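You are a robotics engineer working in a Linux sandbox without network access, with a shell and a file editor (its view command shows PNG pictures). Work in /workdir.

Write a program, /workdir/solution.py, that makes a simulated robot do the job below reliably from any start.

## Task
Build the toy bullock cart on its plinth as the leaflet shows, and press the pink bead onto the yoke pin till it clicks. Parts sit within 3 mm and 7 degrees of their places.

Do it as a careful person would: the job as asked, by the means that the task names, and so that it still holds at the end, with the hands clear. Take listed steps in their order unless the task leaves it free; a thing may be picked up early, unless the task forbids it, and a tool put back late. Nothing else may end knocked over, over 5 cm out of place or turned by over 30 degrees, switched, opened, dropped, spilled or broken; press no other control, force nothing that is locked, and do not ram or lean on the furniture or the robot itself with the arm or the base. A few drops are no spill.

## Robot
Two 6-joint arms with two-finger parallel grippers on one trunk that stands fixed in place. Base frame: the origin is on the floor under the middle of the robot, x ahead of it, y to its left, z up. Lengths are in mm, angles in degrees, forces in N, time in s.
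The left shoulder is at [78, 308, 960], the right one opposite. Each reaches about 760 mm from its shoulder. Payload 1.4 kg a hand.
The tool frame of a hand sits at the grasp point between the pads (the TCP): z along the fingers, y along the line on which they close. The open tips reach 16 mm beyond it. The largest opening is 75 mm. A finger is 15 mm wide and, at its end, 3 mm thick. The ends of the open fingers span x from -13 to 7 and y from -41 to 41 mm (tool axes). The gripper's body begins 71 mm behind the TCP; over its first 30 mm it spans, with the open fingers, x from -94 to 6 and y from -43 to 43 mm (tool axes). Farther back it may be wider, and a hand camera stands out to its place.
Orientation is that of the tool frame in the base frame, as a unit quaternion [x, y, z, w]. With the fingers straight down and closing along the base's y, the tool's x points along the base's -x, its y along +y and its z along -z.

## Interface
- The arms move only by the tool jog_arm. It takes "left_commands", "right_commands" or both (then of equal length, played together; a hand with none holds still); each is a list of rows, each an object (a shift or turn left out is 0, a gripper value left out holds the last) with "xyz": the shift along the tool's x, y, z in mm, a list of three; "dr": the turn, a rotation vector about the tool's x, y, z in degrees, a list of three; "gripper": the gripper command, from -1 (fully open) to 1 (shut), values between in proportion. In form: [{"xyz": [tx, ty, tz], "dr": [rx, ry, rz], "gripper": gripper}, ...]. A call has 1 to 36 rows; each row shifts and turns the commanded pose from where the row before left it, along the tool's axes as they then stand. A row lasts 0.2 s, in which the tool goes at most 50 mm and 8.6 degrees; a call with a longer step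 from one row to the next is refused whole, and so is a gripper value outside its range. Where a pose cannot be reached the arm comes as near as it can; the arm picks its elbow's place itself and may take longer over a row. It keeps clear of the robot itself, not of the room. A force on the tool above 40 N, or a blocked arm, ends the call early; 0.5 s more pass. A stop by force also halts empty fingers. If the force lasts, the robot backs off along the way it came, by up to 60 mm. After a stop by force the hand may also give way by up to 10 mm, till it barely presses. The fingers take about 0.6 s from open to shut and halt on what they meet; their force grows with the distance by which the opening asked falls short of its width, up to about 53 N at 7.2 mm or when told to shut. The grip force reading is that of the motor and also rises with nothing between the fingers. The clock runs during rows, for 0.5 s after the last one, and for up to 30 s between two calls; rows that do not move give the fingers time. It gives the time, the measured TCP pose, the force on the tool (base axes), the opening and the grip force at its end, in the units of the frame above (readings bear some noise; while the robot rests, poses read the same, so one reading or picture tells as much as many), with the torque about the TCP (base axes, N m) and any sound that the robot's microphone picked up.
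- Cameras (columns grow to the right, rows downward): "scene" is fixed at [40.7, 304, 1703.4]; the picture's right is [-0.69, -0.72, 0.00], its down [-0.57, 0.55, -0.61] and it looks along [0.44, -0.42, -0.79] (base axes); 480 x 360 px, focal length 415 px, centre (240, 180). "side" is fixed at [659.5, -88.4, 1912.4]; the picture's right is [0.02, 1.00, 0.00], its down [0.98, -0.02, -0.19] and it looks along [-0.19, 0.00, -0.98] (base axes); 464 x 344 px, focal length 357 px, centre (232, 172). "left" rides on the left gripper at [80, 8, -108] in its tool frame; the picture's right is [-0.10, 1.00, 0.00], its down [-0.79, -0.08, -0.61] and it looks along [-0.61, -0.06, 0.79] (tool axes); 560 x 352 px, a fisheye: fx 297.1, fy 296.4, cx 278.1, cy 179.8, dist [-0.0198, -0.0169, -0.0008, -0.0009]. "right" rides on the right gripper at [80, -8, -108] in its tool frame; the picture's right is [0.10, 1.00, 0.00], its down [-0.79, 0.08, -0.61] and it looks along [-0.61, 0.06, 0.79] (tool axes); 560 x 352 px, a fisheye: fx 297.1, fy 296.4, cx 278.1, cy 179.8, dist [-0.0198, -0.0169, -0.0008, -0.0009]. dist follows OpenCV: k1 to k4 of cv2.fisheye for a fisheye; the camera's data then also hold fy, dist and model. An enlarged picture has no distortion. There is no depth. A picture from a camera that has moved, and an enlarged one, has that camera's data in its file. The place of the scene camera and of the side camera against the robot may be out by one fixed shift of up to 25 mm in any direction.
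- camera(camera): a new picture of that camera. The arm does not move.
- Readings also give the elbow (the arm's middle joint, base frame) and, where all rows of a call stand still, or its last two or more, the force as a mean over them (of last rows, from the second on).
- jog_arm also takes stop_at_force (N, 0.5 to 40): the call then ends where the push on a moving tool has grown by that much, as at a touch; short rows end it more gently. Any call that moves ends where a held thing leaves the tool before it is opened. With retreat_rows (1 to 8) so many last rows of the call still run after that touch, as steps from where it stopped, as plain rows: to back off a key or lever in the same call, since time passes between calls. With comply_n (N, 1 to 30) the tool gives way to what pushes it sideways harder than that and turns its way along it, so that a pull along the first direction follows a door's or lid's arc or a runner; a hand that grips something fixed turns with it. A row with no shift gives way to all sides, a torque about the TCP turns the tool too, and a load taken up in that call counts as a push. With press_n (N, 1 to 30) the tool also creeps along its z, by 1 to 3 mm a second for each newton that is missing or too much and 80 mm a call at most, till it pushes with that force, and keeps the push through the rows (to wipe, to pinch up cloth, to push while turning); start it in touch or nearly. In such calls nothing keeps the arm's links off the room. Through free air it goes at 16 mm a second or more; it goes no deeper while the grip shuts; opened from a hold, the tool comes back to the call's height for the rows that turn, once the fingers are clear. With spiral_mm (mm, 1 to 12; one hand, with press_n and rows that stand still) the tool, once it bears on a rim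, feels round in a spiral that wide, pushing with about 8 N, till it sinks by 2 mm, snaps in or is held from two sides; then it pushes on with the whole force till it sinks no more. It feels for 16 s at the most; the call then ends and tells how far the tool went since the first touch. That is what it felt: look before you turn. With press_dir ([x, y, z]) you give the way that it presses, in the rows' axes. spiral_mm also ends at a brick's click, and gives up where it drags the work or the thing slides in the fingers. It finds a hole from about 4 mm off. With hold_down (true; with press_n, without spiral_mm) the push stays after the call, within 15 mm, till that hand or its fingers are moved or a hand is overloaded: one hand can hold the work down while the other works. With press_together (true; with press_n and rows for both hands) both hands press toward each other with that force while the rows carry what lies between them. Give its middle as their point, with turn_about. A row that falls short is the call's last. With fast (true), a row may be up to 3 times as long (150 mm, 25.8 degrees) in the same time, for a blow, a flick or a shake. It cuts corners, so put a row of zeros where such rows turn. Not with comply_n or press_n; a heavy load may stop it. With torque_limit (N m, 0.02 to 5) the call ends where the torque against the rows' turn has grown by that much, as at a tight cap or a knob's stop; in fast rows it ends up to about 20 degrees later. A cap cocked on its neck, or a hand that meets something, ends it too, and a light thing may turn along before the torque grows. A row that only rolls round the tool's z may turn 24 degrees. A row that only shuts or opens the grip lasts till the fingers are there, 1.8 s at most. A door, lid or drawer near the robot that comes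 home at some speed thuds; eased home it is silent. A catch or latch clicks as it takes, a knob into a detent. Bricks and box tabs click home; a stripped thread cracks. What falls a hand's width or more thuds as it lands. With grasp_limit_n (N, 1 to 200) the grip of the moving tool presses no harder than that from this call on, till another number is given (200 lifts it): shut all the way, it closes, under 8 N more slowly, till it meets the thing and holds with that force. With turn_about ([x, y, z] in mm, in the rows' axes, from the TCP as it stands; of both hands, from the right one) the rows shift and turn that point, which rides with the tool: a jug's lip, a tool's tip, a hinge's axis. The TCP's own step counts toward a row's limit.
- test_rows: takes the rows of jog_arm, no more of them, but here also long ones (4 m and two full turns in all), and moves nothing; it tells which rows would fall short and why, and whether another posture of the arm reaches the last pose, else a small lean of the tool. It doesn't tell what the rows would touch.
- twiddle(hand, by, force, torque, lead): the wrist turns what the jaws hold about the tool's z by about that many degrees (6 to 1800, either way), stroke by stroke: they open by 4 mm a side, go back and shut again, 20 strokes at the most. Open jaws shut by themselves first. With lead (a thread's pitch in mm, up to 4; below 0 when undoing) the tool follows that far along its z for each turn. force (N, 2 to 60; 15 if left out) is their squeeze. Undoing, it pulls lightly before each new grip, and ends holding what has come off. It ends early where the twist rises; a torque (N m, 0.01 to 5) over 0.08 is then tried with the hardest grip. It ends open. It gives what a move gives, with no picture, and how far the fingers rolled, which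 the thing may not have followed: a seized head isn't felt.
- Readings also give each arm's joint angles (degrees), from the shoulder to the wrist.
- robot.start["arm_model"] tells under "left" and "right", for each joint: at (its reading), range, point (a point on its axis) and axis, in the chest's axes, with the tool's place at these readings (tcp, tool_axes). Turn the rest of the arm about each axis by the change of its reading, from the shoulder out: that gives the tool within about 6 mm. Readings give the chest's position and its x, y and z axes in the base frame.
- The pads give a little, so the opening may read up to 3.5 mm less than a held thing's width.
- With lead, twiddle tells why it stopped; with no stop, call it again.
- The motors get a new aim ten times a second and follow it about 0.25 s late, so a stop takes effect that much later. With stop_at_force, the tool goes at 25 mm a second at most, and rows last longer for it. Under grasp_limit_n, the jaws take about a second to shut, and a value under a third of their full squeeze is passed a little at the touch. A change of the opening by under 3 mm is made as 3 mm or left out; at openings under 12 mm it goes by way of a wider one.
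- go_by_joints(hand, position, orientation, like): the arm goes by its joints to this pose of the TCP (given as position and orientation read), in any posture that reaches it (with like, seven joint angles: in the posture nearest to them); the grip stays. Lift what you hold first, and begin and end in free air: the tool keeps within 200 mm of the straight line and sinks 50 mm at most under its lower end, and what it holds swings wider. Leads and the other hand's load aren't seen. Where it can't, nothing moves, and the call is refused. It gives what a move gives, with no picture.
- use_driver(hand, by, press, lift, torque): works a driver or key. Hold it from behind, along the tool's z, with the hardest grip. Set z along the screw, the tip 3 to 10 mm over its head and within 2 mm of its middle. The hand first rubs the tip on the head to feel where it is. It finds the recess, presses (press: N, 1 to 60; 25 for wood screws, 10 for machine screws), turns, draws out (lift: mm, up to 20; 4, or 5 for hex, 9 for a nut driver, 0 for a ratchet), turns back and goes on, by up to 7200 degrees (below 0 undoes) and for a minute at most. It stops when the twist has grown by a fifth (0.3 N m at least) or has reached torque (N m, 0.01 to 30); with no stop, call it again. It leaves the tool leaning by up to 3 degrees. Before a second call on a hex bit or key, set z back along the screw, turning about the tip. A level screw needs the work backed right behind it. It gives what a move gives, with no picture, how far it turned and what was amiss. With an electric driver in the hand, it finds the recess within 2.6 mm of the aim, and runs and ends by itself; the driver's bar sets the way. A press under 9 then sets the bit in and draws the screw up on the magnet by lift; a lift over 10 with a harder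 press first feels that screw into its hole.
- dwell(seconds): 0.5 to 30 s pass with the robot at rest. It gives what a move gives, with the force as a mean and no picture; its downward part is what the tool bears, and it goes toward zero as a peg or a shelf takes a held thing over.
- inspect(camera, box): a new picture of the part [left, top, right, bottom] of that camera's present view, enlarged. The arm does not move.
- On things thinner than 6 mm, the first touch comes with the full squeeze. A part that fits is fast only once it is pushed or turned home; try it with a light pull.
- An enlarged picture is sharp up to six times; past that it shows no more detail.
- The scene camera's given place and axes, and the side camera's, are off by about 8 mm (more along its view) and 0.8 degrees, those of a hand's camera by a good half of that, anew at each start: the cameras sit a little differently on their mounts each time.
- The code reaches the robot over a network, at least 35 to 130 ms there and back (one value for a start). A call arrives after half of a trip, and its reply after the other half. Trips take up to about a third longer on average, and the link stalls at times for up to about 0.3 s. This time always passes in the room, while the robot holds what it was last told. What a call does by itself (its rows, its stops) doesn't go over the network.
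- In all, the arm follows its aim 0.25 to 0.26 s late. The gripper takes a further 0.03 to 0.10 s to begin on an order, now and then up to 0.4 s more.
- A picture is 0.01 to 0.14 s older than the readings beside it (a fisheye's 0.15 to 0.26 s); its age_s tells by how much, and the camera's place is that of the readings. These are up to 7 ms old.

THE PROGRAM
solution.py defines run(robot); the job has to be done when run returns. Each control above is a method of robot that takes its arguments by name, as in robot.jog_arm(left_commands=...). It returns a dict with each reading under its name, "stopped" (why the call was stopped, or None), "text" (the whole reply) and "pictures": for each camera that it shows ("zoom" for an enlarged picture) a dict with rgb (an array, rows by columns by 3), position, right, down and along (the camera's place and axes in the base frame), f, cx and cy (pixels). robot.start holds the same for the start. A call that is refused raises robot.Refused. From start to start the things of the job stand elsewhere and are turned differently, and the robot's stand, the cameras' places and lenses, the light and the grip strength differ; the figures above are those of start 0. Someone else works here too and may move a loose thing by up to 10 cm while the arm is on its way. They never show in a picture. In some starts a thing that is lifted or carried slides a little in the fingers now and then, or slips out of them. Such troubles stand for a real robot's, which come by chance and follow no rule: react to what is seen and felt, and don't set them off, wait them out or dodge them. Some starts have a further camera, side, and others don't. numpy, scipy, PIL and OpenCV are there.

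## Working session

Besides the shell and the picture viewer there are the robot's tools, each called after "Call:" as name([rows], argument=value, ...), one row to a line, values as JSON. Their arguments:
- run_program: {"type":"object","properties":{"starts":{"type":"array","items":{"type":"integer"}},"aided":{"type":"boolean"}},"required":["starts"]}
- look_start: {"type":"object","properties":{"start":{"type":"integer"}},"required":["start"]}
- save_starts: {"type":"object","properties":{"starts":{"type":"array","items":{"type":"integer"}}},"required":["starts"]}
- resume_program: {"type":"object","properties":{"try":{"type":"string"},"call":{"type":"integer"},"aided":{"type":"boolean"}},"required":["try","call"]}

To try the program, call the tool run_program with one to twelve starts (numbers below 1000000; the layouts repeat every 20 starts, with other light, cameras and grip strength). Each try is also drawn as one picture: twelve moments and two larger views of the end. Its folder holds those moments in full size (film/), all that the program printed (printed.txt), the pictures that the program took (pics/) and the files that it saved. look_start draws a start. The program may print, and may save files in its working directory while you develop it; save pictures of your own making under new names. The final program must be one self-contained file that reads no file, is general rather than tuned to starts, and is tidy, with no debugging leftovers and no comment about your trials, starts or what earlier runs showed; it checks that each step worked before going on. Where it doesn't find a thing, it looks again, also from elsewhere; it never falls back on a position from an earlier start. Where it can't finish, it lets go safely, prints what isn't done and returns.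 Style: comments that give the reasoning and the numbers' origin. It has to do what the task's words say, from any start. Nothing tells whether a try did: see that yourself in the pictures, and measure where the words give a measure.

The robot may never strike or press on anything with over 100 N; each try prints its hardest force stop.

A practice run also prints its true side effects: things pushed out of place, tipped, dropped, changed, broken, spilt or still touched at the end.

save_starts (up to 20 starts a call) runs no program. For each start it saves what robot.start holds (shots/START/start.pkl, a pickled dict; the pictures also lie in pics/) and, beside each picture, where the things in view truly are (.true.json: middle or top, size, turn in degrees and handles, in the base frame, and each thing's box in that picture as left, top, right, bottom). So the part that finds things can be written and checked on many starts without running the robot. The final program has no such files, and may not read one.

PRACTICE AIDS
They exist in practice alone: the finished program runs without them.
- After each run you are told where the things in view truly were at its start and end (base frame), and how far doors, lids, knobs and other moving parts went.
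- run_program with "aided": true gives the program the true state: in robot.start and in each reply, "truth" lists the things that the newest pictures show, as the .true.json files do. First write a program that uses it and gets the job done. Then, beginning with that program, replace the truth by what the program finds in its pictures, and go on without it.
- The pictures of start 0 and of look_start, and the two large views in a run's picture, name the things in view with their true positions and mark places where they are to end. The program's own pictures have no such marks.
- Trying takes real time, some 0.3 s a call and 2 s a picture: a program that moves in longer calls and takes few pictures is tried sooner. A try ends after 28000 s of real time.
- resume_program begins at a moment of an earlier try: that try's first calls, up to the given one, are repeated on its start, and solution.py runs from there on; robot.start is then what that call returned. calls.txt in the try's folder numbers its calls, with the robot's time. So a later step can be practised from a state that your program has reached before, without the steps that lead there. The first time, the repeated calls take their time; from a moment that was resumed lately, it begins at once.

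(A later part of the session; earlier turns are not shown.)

View /workdir/v/a.png

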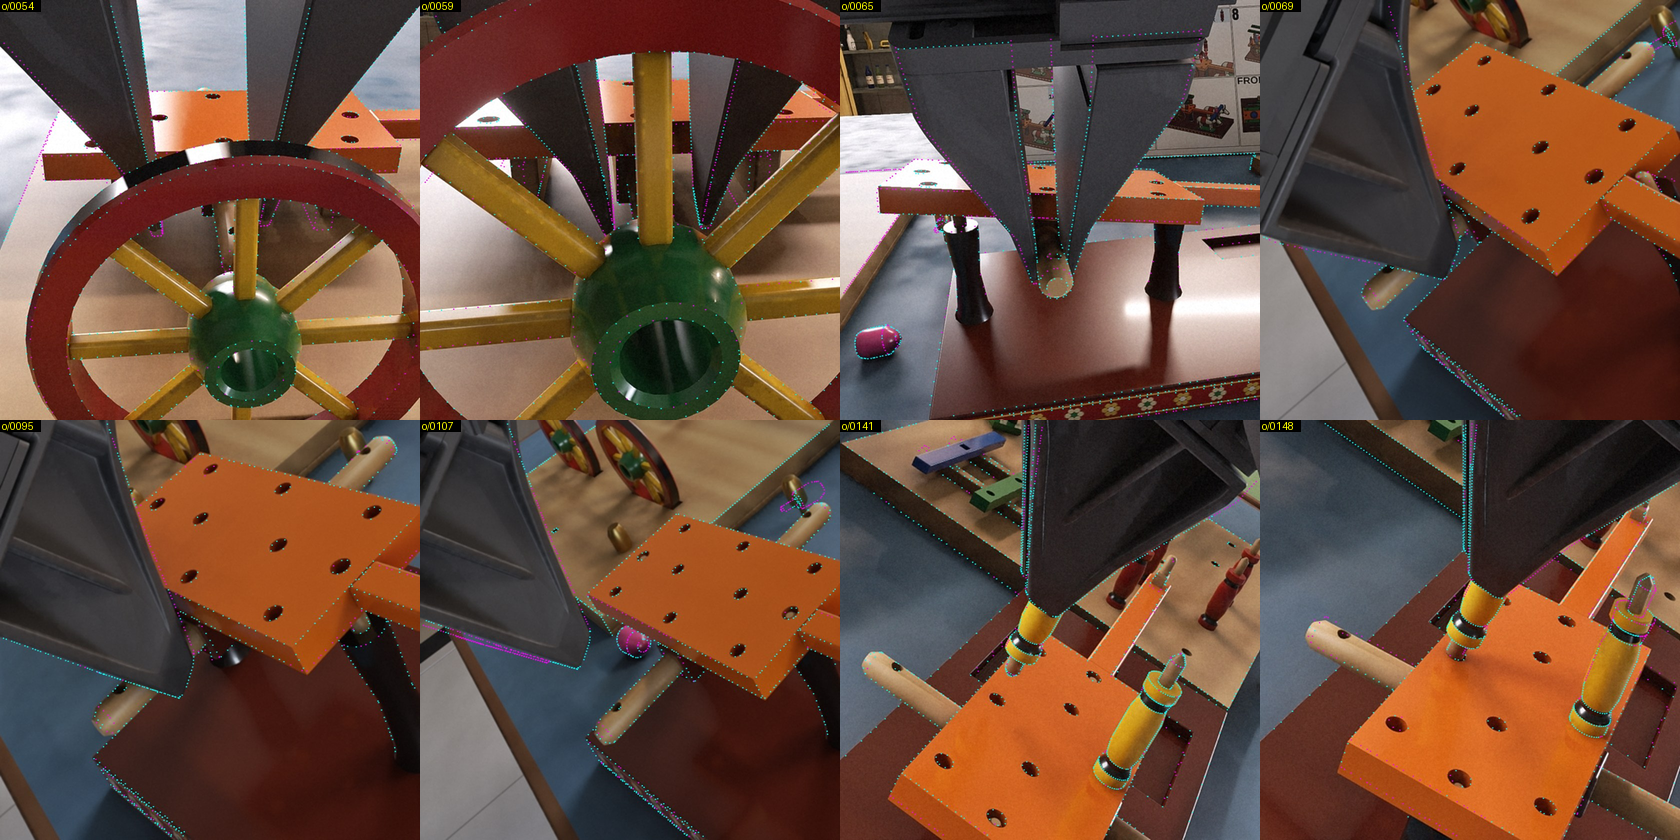

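```bash
cd /workdir && wc -l src/* && cat src/a_geometry* src/b_parts*
```

```text
   302 src/a_geometry.py
   202 src/b_parts.py
   336 src/c_sight.py
   108 src/d_search.py
   207 src/e_world.py
   308 src/f_arm.py
   247 src/g_plan.py
   223 src/h_move.py
   362 src/i_job.py
  2295 total
import collections
import itertools

import cv2
import numpy as np
from scipy.spatial import ConvexHull, cKDTree
from scipy.spatial.transform import Rotation

X, Y, Z = np.eye(3)
DEG = np.pi / 180


class Trouble(Exception):
    """A step didn't go as planned; the message tells what was seen or felt."""


# ---------------------------------------------------------------- poses (4 x 4 matrices, mm)

def unit(v):
    v = np.asarray(v, float)
    return v / np.maximum(np.linalg.norm(v, axis=-1, keepdims=True), 1e-12)


def frame(rotation=np.eye(3), position=(0, 0, 0)):
    """A pose, or a stack of poses, from rotation matrices and positions."""
    rotation, position = np.asarray(rotation, float), np.asarray(position, float)
    pose = np.zeros(np.broadcast_shapes(rotation.shape[:-2], position.shape[:-1]) + (4, 4))
    pose[..., :3, :3], pose[..., :3, 3], pose[..., 3, 3] = rotation, position, 1
    return pose


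def shift(*position):
    return frame(position=position[0] if len(position) == 1 else position)


def turn(axis, angle=1.0):
    """The turn about an axis by an angle in radians, or by each of an array of angles."""
    vector = np.asarray(angle, float)[..., None] * np.asarray(axis, float)
    return frame(Rotation.from_rotvec(vector.reshape(-1, 3)).as_matrix().reshape(vector.shape[:-1] + (3, 3)))


def inverse(pose):
    rotation = np.swapaxes(pose[..., :3, :3], -1, -2)
    return frame(rotation, -(rotation @ pose[..., :3, 3:])[..., 0])


def carry(pose, points):
    """Points of a frame, given in the frame that its pose is given in."""
    return np.asarray(points, float) @ np.swapaxes(pose[..., :3, :3], -1, -2) + (
        pose[..., None, :3, 3] if pose.ndim > 2 else pose[:3, 3])


def rotvec(pose):
    return Rotation.from_matrix(pose[..., :3, :3]).as_rotvec()


def small_pose(step):
    """The pose for six numbers: a rotation vector and a shift."""
    return shift(step[3:]) @ turn(step[:3])


def adjoint(pose):
    """Maps a small motion in a frame's own axes to the same motion about the origin of the outer frame."""
    rotation = pose[:3, :3]
    return np.block([[rotation, np.zeros((3, 3))], [np.cross(pose[:3, 3], rotation.T).T, rotation]])


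def along(axis, position=(0, 0, 0)):
    """A frame whose z lies along the axis."""
    z = unit(axis)
    x = unit(np.cross(Y if abs(z[1]) < 0.9 else X, z))
    return frame(np.c_[x, np.cross(z, x), z], position)


def angle_between(a, b):
    return np.arccos(np.clip(np.sum(unit(a) * unit(b), -1), -1, 1))


def dot(a, b):
    return np.einsum('...i,...i->...', a, b)


def spread_out(count):
    """Directions spread evenly over the sphere."""
    z, angle = np.linspace(-1, 1, count), np.arange(count) * np.pi * (3 - np.sqrt(5))
    return np.c_[np.sqrt(1 - z * z) * np.cos(angle), np.sqrt(1 - z * z) * np.sin(angle), z]


SPREAD_OUT = spread_out(200)


# ---------------------------------------------------------------- solids

class Lathe:
    """A turned solid. The profile runs from bottom to top as (radius, height[, paint up to here])."""

    def __init__(self, paint, profile, pose=np.eye(4)):
        self.pose, self.paints = pose, []
        for point in profile[1:]:
            self.paints.append(PAINT_NUMBER[point[2] if len(point) > 2 else paint])
        self.profile = np.array([point[:2] for point in profile], float)


class Block:
    """The convex hull of some corners."""

    def __init__(self, paint, corners):
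        self.paint, self.corners = PAINT_NUMBER[paint], np.array(corners, float)


def box(paint, xs, ys, zs):
    return Block(paint, list(itertools.product(xs, ys, zs)))


def rod(paint, start, end, radius, end_radius=None):
    length = np.linalg.norm(np.subtract(end, start))
    return Lathe(paint, [(0, 0), (radius, 0), (end_radius or radius, length), (0, length)],
                 along(np.subtract(end, start), start))


def ball(paint, centre, radius, length=None, axis=Z):
    arc = np.linspace(0, np.pi, 9)
    return Lathe(paint, list(zip(radius * np.sin(arc), -(length or radius) * np.cos(arc))), along(axis, centre))


def mouth(centre, radius, axis=Z):
    """A hole as it looks from outside: a dark disc that lies just on the surface."""
    return Lathe('hole', [(radius, 0), (radius, 0.03), (0, 0.04)], along(axis, centre))


def steps(length, spacing, least=1):
    """Fractions that divide a length evenly."""
    count = max(least, int(length / spacing + 0.63))
    return (np.arange(count) + 0.5) / count


class Shape:
    """A rigid set of solids, laid out for ray casting, for finding its edges and for clearance checks."""

    def __init__(self, solids, spacing=1.0, grain=2.5):
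        self.spacing, self.grain = spacing, grain
        self.cones, self.planes, self.blocks, self.creases, self.flanks, self.skin = [], [], [], [], [], []
        for solid in solids:
            (self.add_lathe if isinstance(solid, Lathe) else self.add_block)(solid)
        self.cones = np.reshape(self.cones, (-1, 12))     # base, axis, radius, its growth, height, paint, reach, side
        self.planes = np.reshape(self.planes, (-1, 16, 4))
        self.blocks = np.reshape(self.blocks, (-1, 5))    # middle, reach, paint
        self.creases = np.vstack(self.creases)            # point, tangent, both normals, sharp or not, spacing
        self.flanks = np.vstack(self.flanks + [np.zeros((0, 11))])   # point of the axis, axis, radius, normal, side, spacing
        skin = np.vstack(self.skin)
        self.points, self.normals, self.paints = skin[:, :3], skin[:, 3:6], skin[:, 6].astype(int)
        self.middle = (self.points.min(0) + self.points.max(0)) / 2
        self.reach = np.linalg.norm(self.points - self.middle, axis=1).max() + grain
        # A golden-ratio sequence: any share of the edge points picked by it is spread evenly.
        self.lots = np.arange(len(self.creases) + len(self.flanks)) * 0.6180339887 % 1
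        self.extremes = self.points[np.unique(np.argmax(self.points @ SPREAD_OUT.T, 0))]
        self.faces = {}

    def add_lathe(self, lathe):
        x, y, axis = lathe.pose[:3, :3].T
        origin, profile = lathe.pose[:3, 3], lathe.profile
        spans = np.diff(profile, axis=0)
        normals = unit(spans[:, ::-1] * [1, -1])

        def ring(radius, spacing, least, phase=0.0):
            angles = 2 * np.pi * (steps(2 * np.pi * radius, spacing, least) + phase)
            return np.outer(np.cos(angles), x) + np.outer(np.sin(angles), y)

        for i, ((radius, height), (wider, higher), (outward, upward)) in enumerate(zip(profile, spans, normals)):
            base, length, paint = origin + height * axis, np.hypot(wider, higher), lathe.paints[i]
            rise = higher if abs(higher) > 0.01 else 0.01      # a flat face is a very low cone
            reach = np.hypot(max(radius, radius + wider), higher / 2)
            self.cones.append([*base, *axis, radius, wider, rise, paint, reach, 1])
            for t in steps(length, self.grain):
                out = ring(radius + t * wider, self.grain, 3, 0.37 * t)
                self.skin.append(np.c_[base + t * higher * axis + (radius + t * wider) * out,
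                                       outward * out + upward * axis, np.full(len(out), paint)])
            if abs(outward) > 0.2 and length > 0.2:
                ts = steps(length, self.spacing)
                self.flanks += [np.array([[*(base + t * higher * axis), *axis, radius + t * wider, outward, upward,
                                           side, length / len(ts)] for t in ts]) for side in (1, -1)]
            if radius > 0 and (i > 0 or np.allclose(profile[0], profile[-1])):
                out = ring(radius, self.spacing, 16)
                sharp = normals[i - 1] @ normals[i] < np.cos(28 * DEG) or lathe.paints[i - 1] != paint
                self.creases.append(np.c_[base + radius * out, np.cross(axis, out),
                                          normals[i - 1, 0] * out + normals[i - 1, 1] * axis, outward * out + upward * axis,
                                          np.tile([sharp, 2 * np.pi * radius / len(out)], (len(out), 1))])

    def add_block(self, block):
        corners, hull = block.corners, ConvexHull(block.corners)
        faces = {}
        for plane in hull.equations:
            faces[tuple(np.flatnonzero(abs(corners @ plane[:3] + plane[3]) < 1e-6))] = plane
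        faces = sorted(faces.items())
        self.planes.append(np.array([faces[i % len(faces)][1] for i in range(16)]))
        middle = corners.mean(0)
        self.blocks.append([*middle, np.linalg.norm(corners - middle, axis=1).max(), block.paint])
        for (one, plane), (other, next_plane) in itertools.combinations(faces, 2):
            ends = corners[sorted(set(one) & set(other))]
            if len(ends) == 2:
                length = np.linalg.norm(ends[1] - ends[0])
                ts = steps(length, self.spacing)
                sharp = plane[:3] @ next_plane[:3] < np.cos(28 * DEG)
                self.creases.append(np.c_[ends[0] + np.outer(ts, ends[1] - ends[0]), np.tile(
                    [*unit(ends[1] - ends[0]), *plane[:3], *next_plane[:3], sharp, length / len(ts)], (len(ts), 1))])
                ts = steps(length, self.grain)
                self.skin.append(np.c_[ends[0] + np.outer(ts, ends[1] - ends[0]), np.tile(
                    [*unit(plane[:3] + next_plane[:3]), block.paint], (len(ts), 1))])
        for members, plane in faces:
            face = along(plane[:3], corners[members[0]])
            flat = carry(inverse(face), corners[list(members)])
            low, size = flat.min(0), np.ptp(flat, axis=0)
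            grid = np.meshgrid(*[low[k] + size[k] * steps(size[k], self.grain) for k in (0, 1)], [0])
            points = carry(face, np.stack(grid, -1).reshape(-1, 3))
            points = points[(points @ hull.equations[:, :3].T + hull.equations[:, 3]).max(1) < 1e-6]
            self.skin.append(np.c_[points, np.tile([*plane[:3], block.paint], (len(points), 1))])

    def outline(self, eye):
        """Points and tangents of all edges, whether each may show from the eye, and the length it stands for."""
        c, f = self.creases, self.flanks
        one, other = dot(eye - c[:, :3], c[:, 6:9]) > 0, dot(eye - c[:, :3], c[:, 9:12]) > 0
        shows = (one != other) | (one & (c[:, 12] > 0))
        # A cone's silhouette lies where its normal is square to the line of sight.
        axis, radius, outward, upward, side = f[:, 3:6], f[:, 6], f[:, 7], f[:, 8], f[:, 9]
        height = dot(eye - f[:, :3], axis)
        toward = eye - f[:, :3] - height[:, None] * axis
        cos = (radius - upward * height / outward) / (np.linalg.norm(toward, axis=1) + 1e-9)
        sin = side * np.sqrt(np.clip(1 - cos * cos, 0, 1))
        out = cos[:, None] * unit(toward) + sin[:, None] * np.cross(axis, unit(toward))
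        return (np.vstack([c[:, :3], f[:, :3] + radius[:, None] * out]),
                np.vstack([c[:, 3:6], outward[:, None] * axis - upward[:, None] * out]),
                np.r_[shows, abs(cos) < 0.98], np.r_[c[:, 13], f[:, 10]])

    def face(self, way):
        """What shows from afar in one of the SPREAD_OUT directions: 100 points, their paints and the area."""
        if way not in self.faces:
            view = along(SPREAD_OUT[way], self.middle)
            flat, eye = carry(inverse(view), self.extremes), carry(view, 3000 * Z)
            low, size = flat.min(0)[:2], np.ptp(flat, axis=0)[:2]
            grid = low + size * np.c_[np.arange(500) * 0.6180339887 % 1, steps(500, 1)]
            rays = unit(carry(view, np.c_[grid, np.zeros(500)]) - eye)
            distance, owner, paint, _ = Stage([(self, np.eye(4))], eye).cast(rays)
            hits = np.flatnonzero(owner == 0) if owner.max() == 0 else np.zeros(1, int)
            some = hits[(steps(100, 1) * len(hits)).astype(int)]
            self.faces[way] = eye + distance[some, None] * rays[some], paint[some], size.prod() * len(hits) / 500
        return self.faces[way]


class Stage:
    """Placed shapes as seen from one eye; tells what rays from that eye meet first."""

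    def __init__(self, placed, eye):
        cones, planes, blocks = [], [], []
        for number, (shape, pose) in enumerate(placed):
            rotation, position = pose[:3, :3], pose[:3, 3] - eye
            c, b, normals = shape.cones, shape.blocks, shape.planes[..., :3] @ rotation.T
            cones.append(np.c_[c[:, :3] @ rotation.T + position, c[:, 3:6] @ rotation.T, c[:, 6:11], np.full(len(c), number)])
            planes.append(np.dstack([normals, shape.planes[..., 3] - normals @ position]))
            blocks.append(np.c_[b[:, :3] @ rotation.T + position, b[:, 3:], np.full(len(b), number)])
        self.cones, self.planes, self.blocks = np.vstack(cones), np.vstack(planes), np.vstack(blocks)

    @staticmethod
    def near_pairs(rays, middles, reaches):
        """The rays and solids for which the ray meets the solid's bounding ball."""
        square = dot(middles, middles) - reaches ** 2
        least = np.where(square > 0, np.sqrt(abs(square)), -1e9)
        return np.nonzero(rays @ middles.T > least)

    def cast(self, rays):
        """For each unit ray: distance, number of the shape (-1 for none), paint and normal."""
        c = self.cones
        i, k = self.near_pairs(rays, c[:, :3] + c[:, 3:6] * c[:, 8:9] / 2, c[:, 10])
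        c, d = c[k], rays[i]
        base, axis, slope = c[:, :3], c[:, 3:6], c[:, 7] / c[:, 8]
        z0, z1 = -dot(base, axis), dot(d, axis)
        r0, r1 = c[:, 6] + slope * z0, slope * z1
        qa, qb, qc = 1 - z1 * z1 - r1 * r1, -dot(base, d) - z0 * z1 - r0 * r1, dot(base, base) - z0 * z0 - r0 * r0
        square = qb * qb - qa * qc
        ts = (np.array([[1], [-1]]) * np.sqrt(abs(square)) - qb) / (qa + 1e-15)
        share = (z0 + ts * z1) / c[:, 8]
        t = np.where((square > 0) & (share >= 0) & (share <= 1) & (ts > 0), ts, np.inf).min(0)
        hit = np.isfinite(t)
        c, t, i, axis = c[hit], t[hit], i[hit], axis[hit]
        out = t[:, None] * d[hit] - c[:, :3]
        out = unit(out - dot(out, axis)[:, None] * axis)
        hits = [np.c_[i, t, c[:, 11], c[:, 9], unit(c[:, 8:9] * out - c[:, 7:8] * axis)]]

        i, k = self.near_pairs(rays, self.blocks[:, :3], self.blocks[:, 3])
        planes = self.planes[k]
        facing = dot(planes[..., :3], rays[i, None]) + 1e-12
        ts = -planes[..., 3] / facing
        entries = np.where(facing < 0, ts, -np.inf)
        t = entries.max(1)
        hit = (t < np.where(facing > 0, ts, np.inf).min(1)) & (t > 0)
        hits.append(np.c_[i, t, self.blocks[k, 5], self.blocks[k, 4], planes[np.arange(len(k)), entries.argmax(1), :3]][hit])

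        hits = np.vstack(hits)
        hits = hits[np.argsort(hits[:, 1])]
        which, first = np.unique(hits[:, 0].astype(int), return_index=True)
        result = np.tile([1e5, -1, 0, 0, 0, 0], (len(rays), 1))
        result[which] = hits[first, 1:]
        return result[:, 0], result[:, 1].astype(int), result[:, 2].astype(int), result[:, 3:]


# ---------------------------------------------------------------- what things look like
# Sizes in mm, measured in enlarged pictures of the parts.

# Usual colour (RGB), and how much brightness and hue vary with the light (as logarithms).
PAINTS = {
    'unknown': (90, 90, 90, 1.2, 0.6),
    'table': (82, 102, 119, 0.4, 0.1),
    'tray': (157, 119, 79, 0.3, 0.09),
    'maroon': (84, 42, 34, 0.35, 0.15),
    'black': (30, 22, 20, 0.5, 0.17),
    'hole': (50, 26, 13, 0.5, 0.4),
    'peg': (165, 128, 86, 0.35, 0.11),
    'orange': (215, 113, 44, 0.25, 0.2),
    'red': (130, 42, 28, 0.35, 0.28),
    'yellow': (160, 118, 33, 0.35, 0.27),
    'green': (50, 92, 49, 0.35, 0.2),
    'blue': (49, 69, 119, 0.35, 0.2),
    'pink': (176, 68, 107, 0.35, 0.2),
    'white': (186, 175, 159, 0.3, 0.08),
    'paper': (180, 170, 159, 0.3, 0.08),
    'brass': (100, 80, 42, 0.5, 0.22),
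    'skin': (145, 85, 50, 0.3, 0.15),
    'grey': (66, 63, 62, 0.6, 0.08),
}
PAINT_NUMBER = {name: number for number, name in enumerate(PAINTS)}

TABLE_TOP = 740
TRAY_HEIGHT = 16
PLINTH_HALF = np.array([138, 64])
SLAB, POST_TOP = ~15.50, ~66.00          # heights of the plinth's top and of its posts
POCKET_X, POCKET_Y, POCKET_FLOOR = ~62.00, ~38.00, ~9.50
BED_X = ~-71.60                        # where the middle of the bed lies on the plinth
PEG_X = ~51.40                         # the plinth's pegs, from the middle of the bed
DECK, DECK_HALF = ~8.98, np.array([60, 30])       # thickness of the bed, and half its length and width
STAKE_X, STAKE_Y, RIDER_X = ~43.98, ~22.50, ~22.01
AXLE_Z, PIN_Y = ~-7.65, ~59.42            # the axle's height, and the cross holes in it
HUB, BOLSTER = ~9.90, ~30.08             # half the length of a hub, and of the block that it rests against
YOKE_X, POLE_TOP, SEAT_TOP = ~165.10, ~8.35, ~14.24
STAKE_TOP = ~39.83
BACK = ~47.55                          # height of the axis of a bullock's body


def peg(length, radius=2.5):
    """The profile of a peg with a pointed end, up to the shoulder at height 0."""
    return [(0, -length, 'peg'), (~1.38, -length, 'peg'), (radius, ~1.46 - length, 'peg'), (radius, 0, 'peg')]


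def plinth_shape():
    (long, wide), half_x, half_y = PLINTH_HALF, ~35.50, ~13.50
    back, front = POCKET_X - half_x, POCKET_X + half_x
    solids = [box('maroon', (-long, back), (-wide, wide), (0, SLAB)), box('maroon', (front, long), (-wide, wide), (0, SLAB)),
              box('maroon', (back, front), (-wide, wide), (0, POCKET_FLOOR))]
    for ys in ((-wide, -POCKET_Y - half_y), (half_y - POCKET_Y, POCKET_Y - half_y), (POCKET_Y + half_y, wide)):
        solids.append(box('maroon', (back, front), ys, (POCKET_FLOOR, SLAB)))
    for side, zs in itertools.product((1, -1), ((~0.08, ~1.70), (~10.88, ~12.29))):       # lines of the painted band
        solids.append(box('peg', (-135, 135), (side * wide, side * (wide + 0.05)), zs))
    for x in (BED_X - PEG_X, BED_X + PEG_X):
        solids.append(Lathe('black', [(~9.19, SLAB), (~7.63, ~21.39), (~5.84, ~39.26), (~7.64, ~58.57), (~7.95, POST_TOP),
                                      (2.6, POST_TOP), (2.6, ~73.13, 'peg'), (1.5, 74.7, 'peg'), (0, 74.7, 'peg')], shift(x, 0, 0)))
    solids.append(Lathe('black', [(~6.29, SLAB), (~4.41, ~22.24), (~2.87, ~38.53), (~4.60, ~58.88), (~5.61, POST_TOP), (0, POST_TOP)],
                        shift(BED_X + YOKE_X, 0, 0)))
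    return Shape(solids, 1.5, 3)


def bed_shape():
    (long, wide), pole, block, seat, stub, pin = DECK_HALF, ~5.12, ~7.51, ~3.01, ~4.87, ~2.46
    solids = [box('orange', (-long, long), (-wide, wide), (0, DECK)),
              box('orange', (long, 234 - long), (-pole, pole), (0, POLE_TOP)),
              box('maroon', (-block, block), (-BOLSTER, BOLSTER), (~-15.82, 0)),
              box('peg', (YOKE_X - seat, YOKE_X + seat), (-seat, seat), (POLE_TOP, SEAT_TOP)),
              Lathe('peg', [(pin, SEAT_TOP), (pin, ~23.26), (1.6, 25), (0, 25)], shift(YOKE_X, 0, 0))]
    for side in (1, -1):
        solids += [Lathe('peg', [(stub, BOLSTER), (stub, ~68.39), (3, 71), (0, 71)], along(side * Y, (0, 0, AXLE_Z))),
                   mouth((0, side * PIN_Y, AXLE_Z + stub - 0.1), ~2.08)]
        solids += [mouth((x, y, DECK), ~2.91) for x, y in ((side * PEG_X, 0), (side * RIDER_X, 0), (0, side * STAKE_Y),
                                                        (STAKE_X, side * STAKE_Y), (-STAKE_X, side * STAKE_Y))]
    return Shape(solids)


def wheel_shape():
    inner, side, tyre, outer, bore, nose, belly = ~33.83, ~3.97, ~2.99, ~41.34, ~6.40, ~8.27, ~10.69
    shoulder, lip = ~2.41, ~40.26
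    solids = [Lathe('red', [(inner, -side), (lip, -side), (outer, -tyre), (outer, tyre, 'black'), (lip, side), (inner, side),
                            (inner, -side)]),
              Lathe('green', [(bore, -HUB), (nose, -HUB), (belly, -shoulder), (belly, shoulder), (nose, HUB), (bore, HUB),
                              (bore, -HUB)])]
    for angle in np.arange(8) * 45 * DEG:
        way = np.array([np.cos(angle), np.sin(angle), 0])
        solids.append(rod('yellow', 10 * way, inner * way, ~2.17))
    return Shape(solids, 1.5)


def linchpin_shape():
    pin, length, top = ~1.88, ~10.96, ~18.18
    return Shape([Lathe('brass', [(0, -length), (~0.42, -length), (pin, ~-9.94), (pin, 0), (~4.73, 0), (~5.62, ~1.41), (~5.93, ~13.45),
                                  (~3.97, top), (0, top)])], 0.6, 1.5)


def stake_shape(paint):
    return Shape([Lathe(paint, peg(9) + [
        (~5.78, 0), (~5.82, ~3.99), (~4.70, ~7.69, 'black'), (~5.61, ~11.70), (~5.86, ~26.07), (~4.90, ~31.95), (~5.48, ~35.53, 'black'),
        (~5.53, ~35.59), (~6.02, STAKE_TOP), (~2.39, STAKE_TOP), (~2.59, ~48.97, 'peg'), (~0.62, 52, 'peg'), (0, 52, 'peg')])], 0.8, 2)


def churn_shape():
    return Shape([Lathe('blue', peg(9) + [
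        (~7.89, 0), (~12.12, ~5.63), (~13.70, ~13.89), (~13.38, ~16.99, 'white'), (~12.13, ~21.99), (~5.98, ~30.43), (~6.81, ~35.01),
        (~9.11, ~39.53), (~9.47, ~45.95), (0, 47)])])


def driver_shape():
    top = ~64.45
    return Shape([Lathe('white', peg(9) + [
        (~10.92, 0), (~11.96, ~5.98), (~10.42, ~20.04), (~10.28, ~23.86, 'pink'), (~10.98, ~34.04), (~4.96, ~40.92), (~7.18, ~43.78, 'skin'),
        (~7.97, ~53.33, 'skin'), (~8.98, ~53.08, 'pink'), (~12.15, ~57.24, 'pink'), (~9.76, top, 'pink'), (0, top, 'pink')])])


def bead_shape():
    top = ~19.07
    return Shape([Lathe('pink', [(0, 0), (~2.69, 0, 'hole'), (~6.39, 0), (~7.58, ~3.48), (~7.47, ~13.99), (~6.07, ~15.77), (~3.43, top),
                                 (0, top)])], 0.6, 1.5)


def rail_shape():
    return Shape([box('green', (-56, 56), (-6, 6), (0, 8))] + [mouth((x, 0, 8), ~2.75) for x in (-STAKE_X, 0, STAKE_X)])


def yoke_shape():
    long, wide, high, hole = ~57.81, ~5.70, ~6.67, ~3.33
    return Shape([box('blue', (-long, long), (-wide, wide), (0, high)), box('hole', (-hole, hole), (-hole, hole), (high, high + 0.04))])


def bullock_shape():
    long, wide, base = ~34.40, ~13.03, ~6.64
    solids = [box('green', (-long, long), (-wide, wide), (0, base)),
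              Lathe('white', [(0, ~-37.72), (~7.62, ~-36.77), (~12.35, ~-31.29), (~13.70, ~-17.76), (~14.11, ~-15.85, 'yellow'),
                              (~14.15, ~2.20, 'red'), (~13.64, ~4.06, 'yellow'), (~13.68, ~17.03), (~12.15, ~24.72), (0, ~37.16)],
                    along(X, (0, 0, BACK))),
              ball('white', (~13.16, 0, ~62.35), ~7.78),
              rod('white', (~20.85, 0, ~49.59), (~45.58, 0, ~54.70), ~7.92, ~7.30),
              Lathe('white', [(0, ~-1.93), (~3.97, 0), (~8.46, ~7.07), (~5.07, ~23.40), (~4.36, ~27.40, 'black'), (0, 24, 'black')],
                    along((1, 0, ~-0.62), (~44.94, 0, ~60.72))),
              rod('black', (~-39.39, 0, ~49.51), (~-39.58, 0, ~25.95), 1.3)]
    for side in (1, -1):
        horn = [(~48.12, side * ~4.40, ~62.57), (~48.11, side * ~10.83, ~68.79), (~48.07, side * ~11.20, ~77.50), (~49.17, side * ~6.34, 85)]
        solids += [rod('orange', horn[i], horn[i + 1], 2.6 - 0.6 * i, 2 - 0.6 * i) for i in range(3)]
        solids += [Lathe('white', [(~3.75, base), (~3.55, ~10.47, 'black'), (~2.95, ~19.56), (~5.59, 42)], shift(x, side * ~6.98, 0))
                   for x in (~19.90, ~-24.00)]
    return Shape(solids, 1.3)


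# The trays: origin in the middle of the top; x runs from the near edge to the far one.
LEFT_HOLES = [(~-110.05, ~65.11), (~-110.04, ~0.04)]
RIGHT_HOLES = [(~-85.12, ~-49.90), (~-85.26, ~-108.16)]
BED_AT = (65, 60, 20)
WHEELS_AT = [(-50, 65.5, 29.2), (-50, -59.5, 29.2)]
STAKES_AT = [(x, y, 0) for x in (-105.5, -55.5) for y in (105, 55, 5)]       # the first and the last are yellow
RAILS_AT = [(-0.5, 63, 8), (44.5, 63, 8)]
YOKE_AT = (89.5, 63.5, 8)
TRAY_HALF = np.array([140, 135])


def tray_shape(holes, radius, battens):
    return Shape([box('tray', *np.outer(TRAY_HALF, (-1, 1)), (-TRAY_HEIGHT, 0))] + [mouth((x, y, 0), radius) for x, y in holes]
                 + [box('tray', xs, (y - 3, y + 3), (0, height)) for xs, y, height in battens], 2, 4)


def left_tray_shape():
    return tray_shape(LEFT_HOLES, ~2.48, [((~29.78, ~100.30), y, BED_AT[2]) for y in (~26.59, ~97.05)])


def right_tray_shape():
    return tray_shape(RIGHT_HOLES, ~3.26, [((~-18.69, ~108.78), y, YOKE_AT[2]) for y in (~40.96, ~85.80)])


# A finger in tool axes, with its pad at y = 0. Each level is z, then the spans in x and in y.
FINGER = np.array([(-71, -85, 7, 3, 23), (-56.2, -69.3, 8.5, 3.2, 22.5), (-12.8, -31.8, 8, 0.85, 5.9), (14.6, -7.2, 7, 0, 2.4),
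                   (16, -3.4, 4.7, 0, 1.8)])


def finger_spans(z):
    return [np.interp(z, FINGER[:, 0], span) for span in FINGER.T[1:]]


def finger_shape(side):
    rings = [[(x, side * y, level[0]) for x in level[1:3] for y in level[3:]] for level in FINGER]
    return Shape([Block('grey', low + high) for low, high in zip(rings, rings[1:])], 1, 3)


def palm_shape():
    """The gripper's body, with the camera on its stalk and the motor that rolls it."""
    return Shape([box('grey', (-94, 6), (-50, 50), (-90, -71)), rod('grey', (-44, 0, -90), (-44, 0, -200), 29),
                  box('grey', (-20, 76), (-9, 9), (-124, -114))], 8, 8)


def leaflet_shape():
    """A board that leans back on a stand. The origin is the middle of its lower edge."""
    wide, back, high = ~210.00, ~143.00, ~270.00
    return Shape([Block('paper', [(x + thick, y, z) for x, z in ((0, 0), (back, high)) for thick in (0, 3) for y in (-wide, wide)]),
                  box('paper', (3, ~190.00), (-wide, wide), (0, 3))], 4, 8)
```

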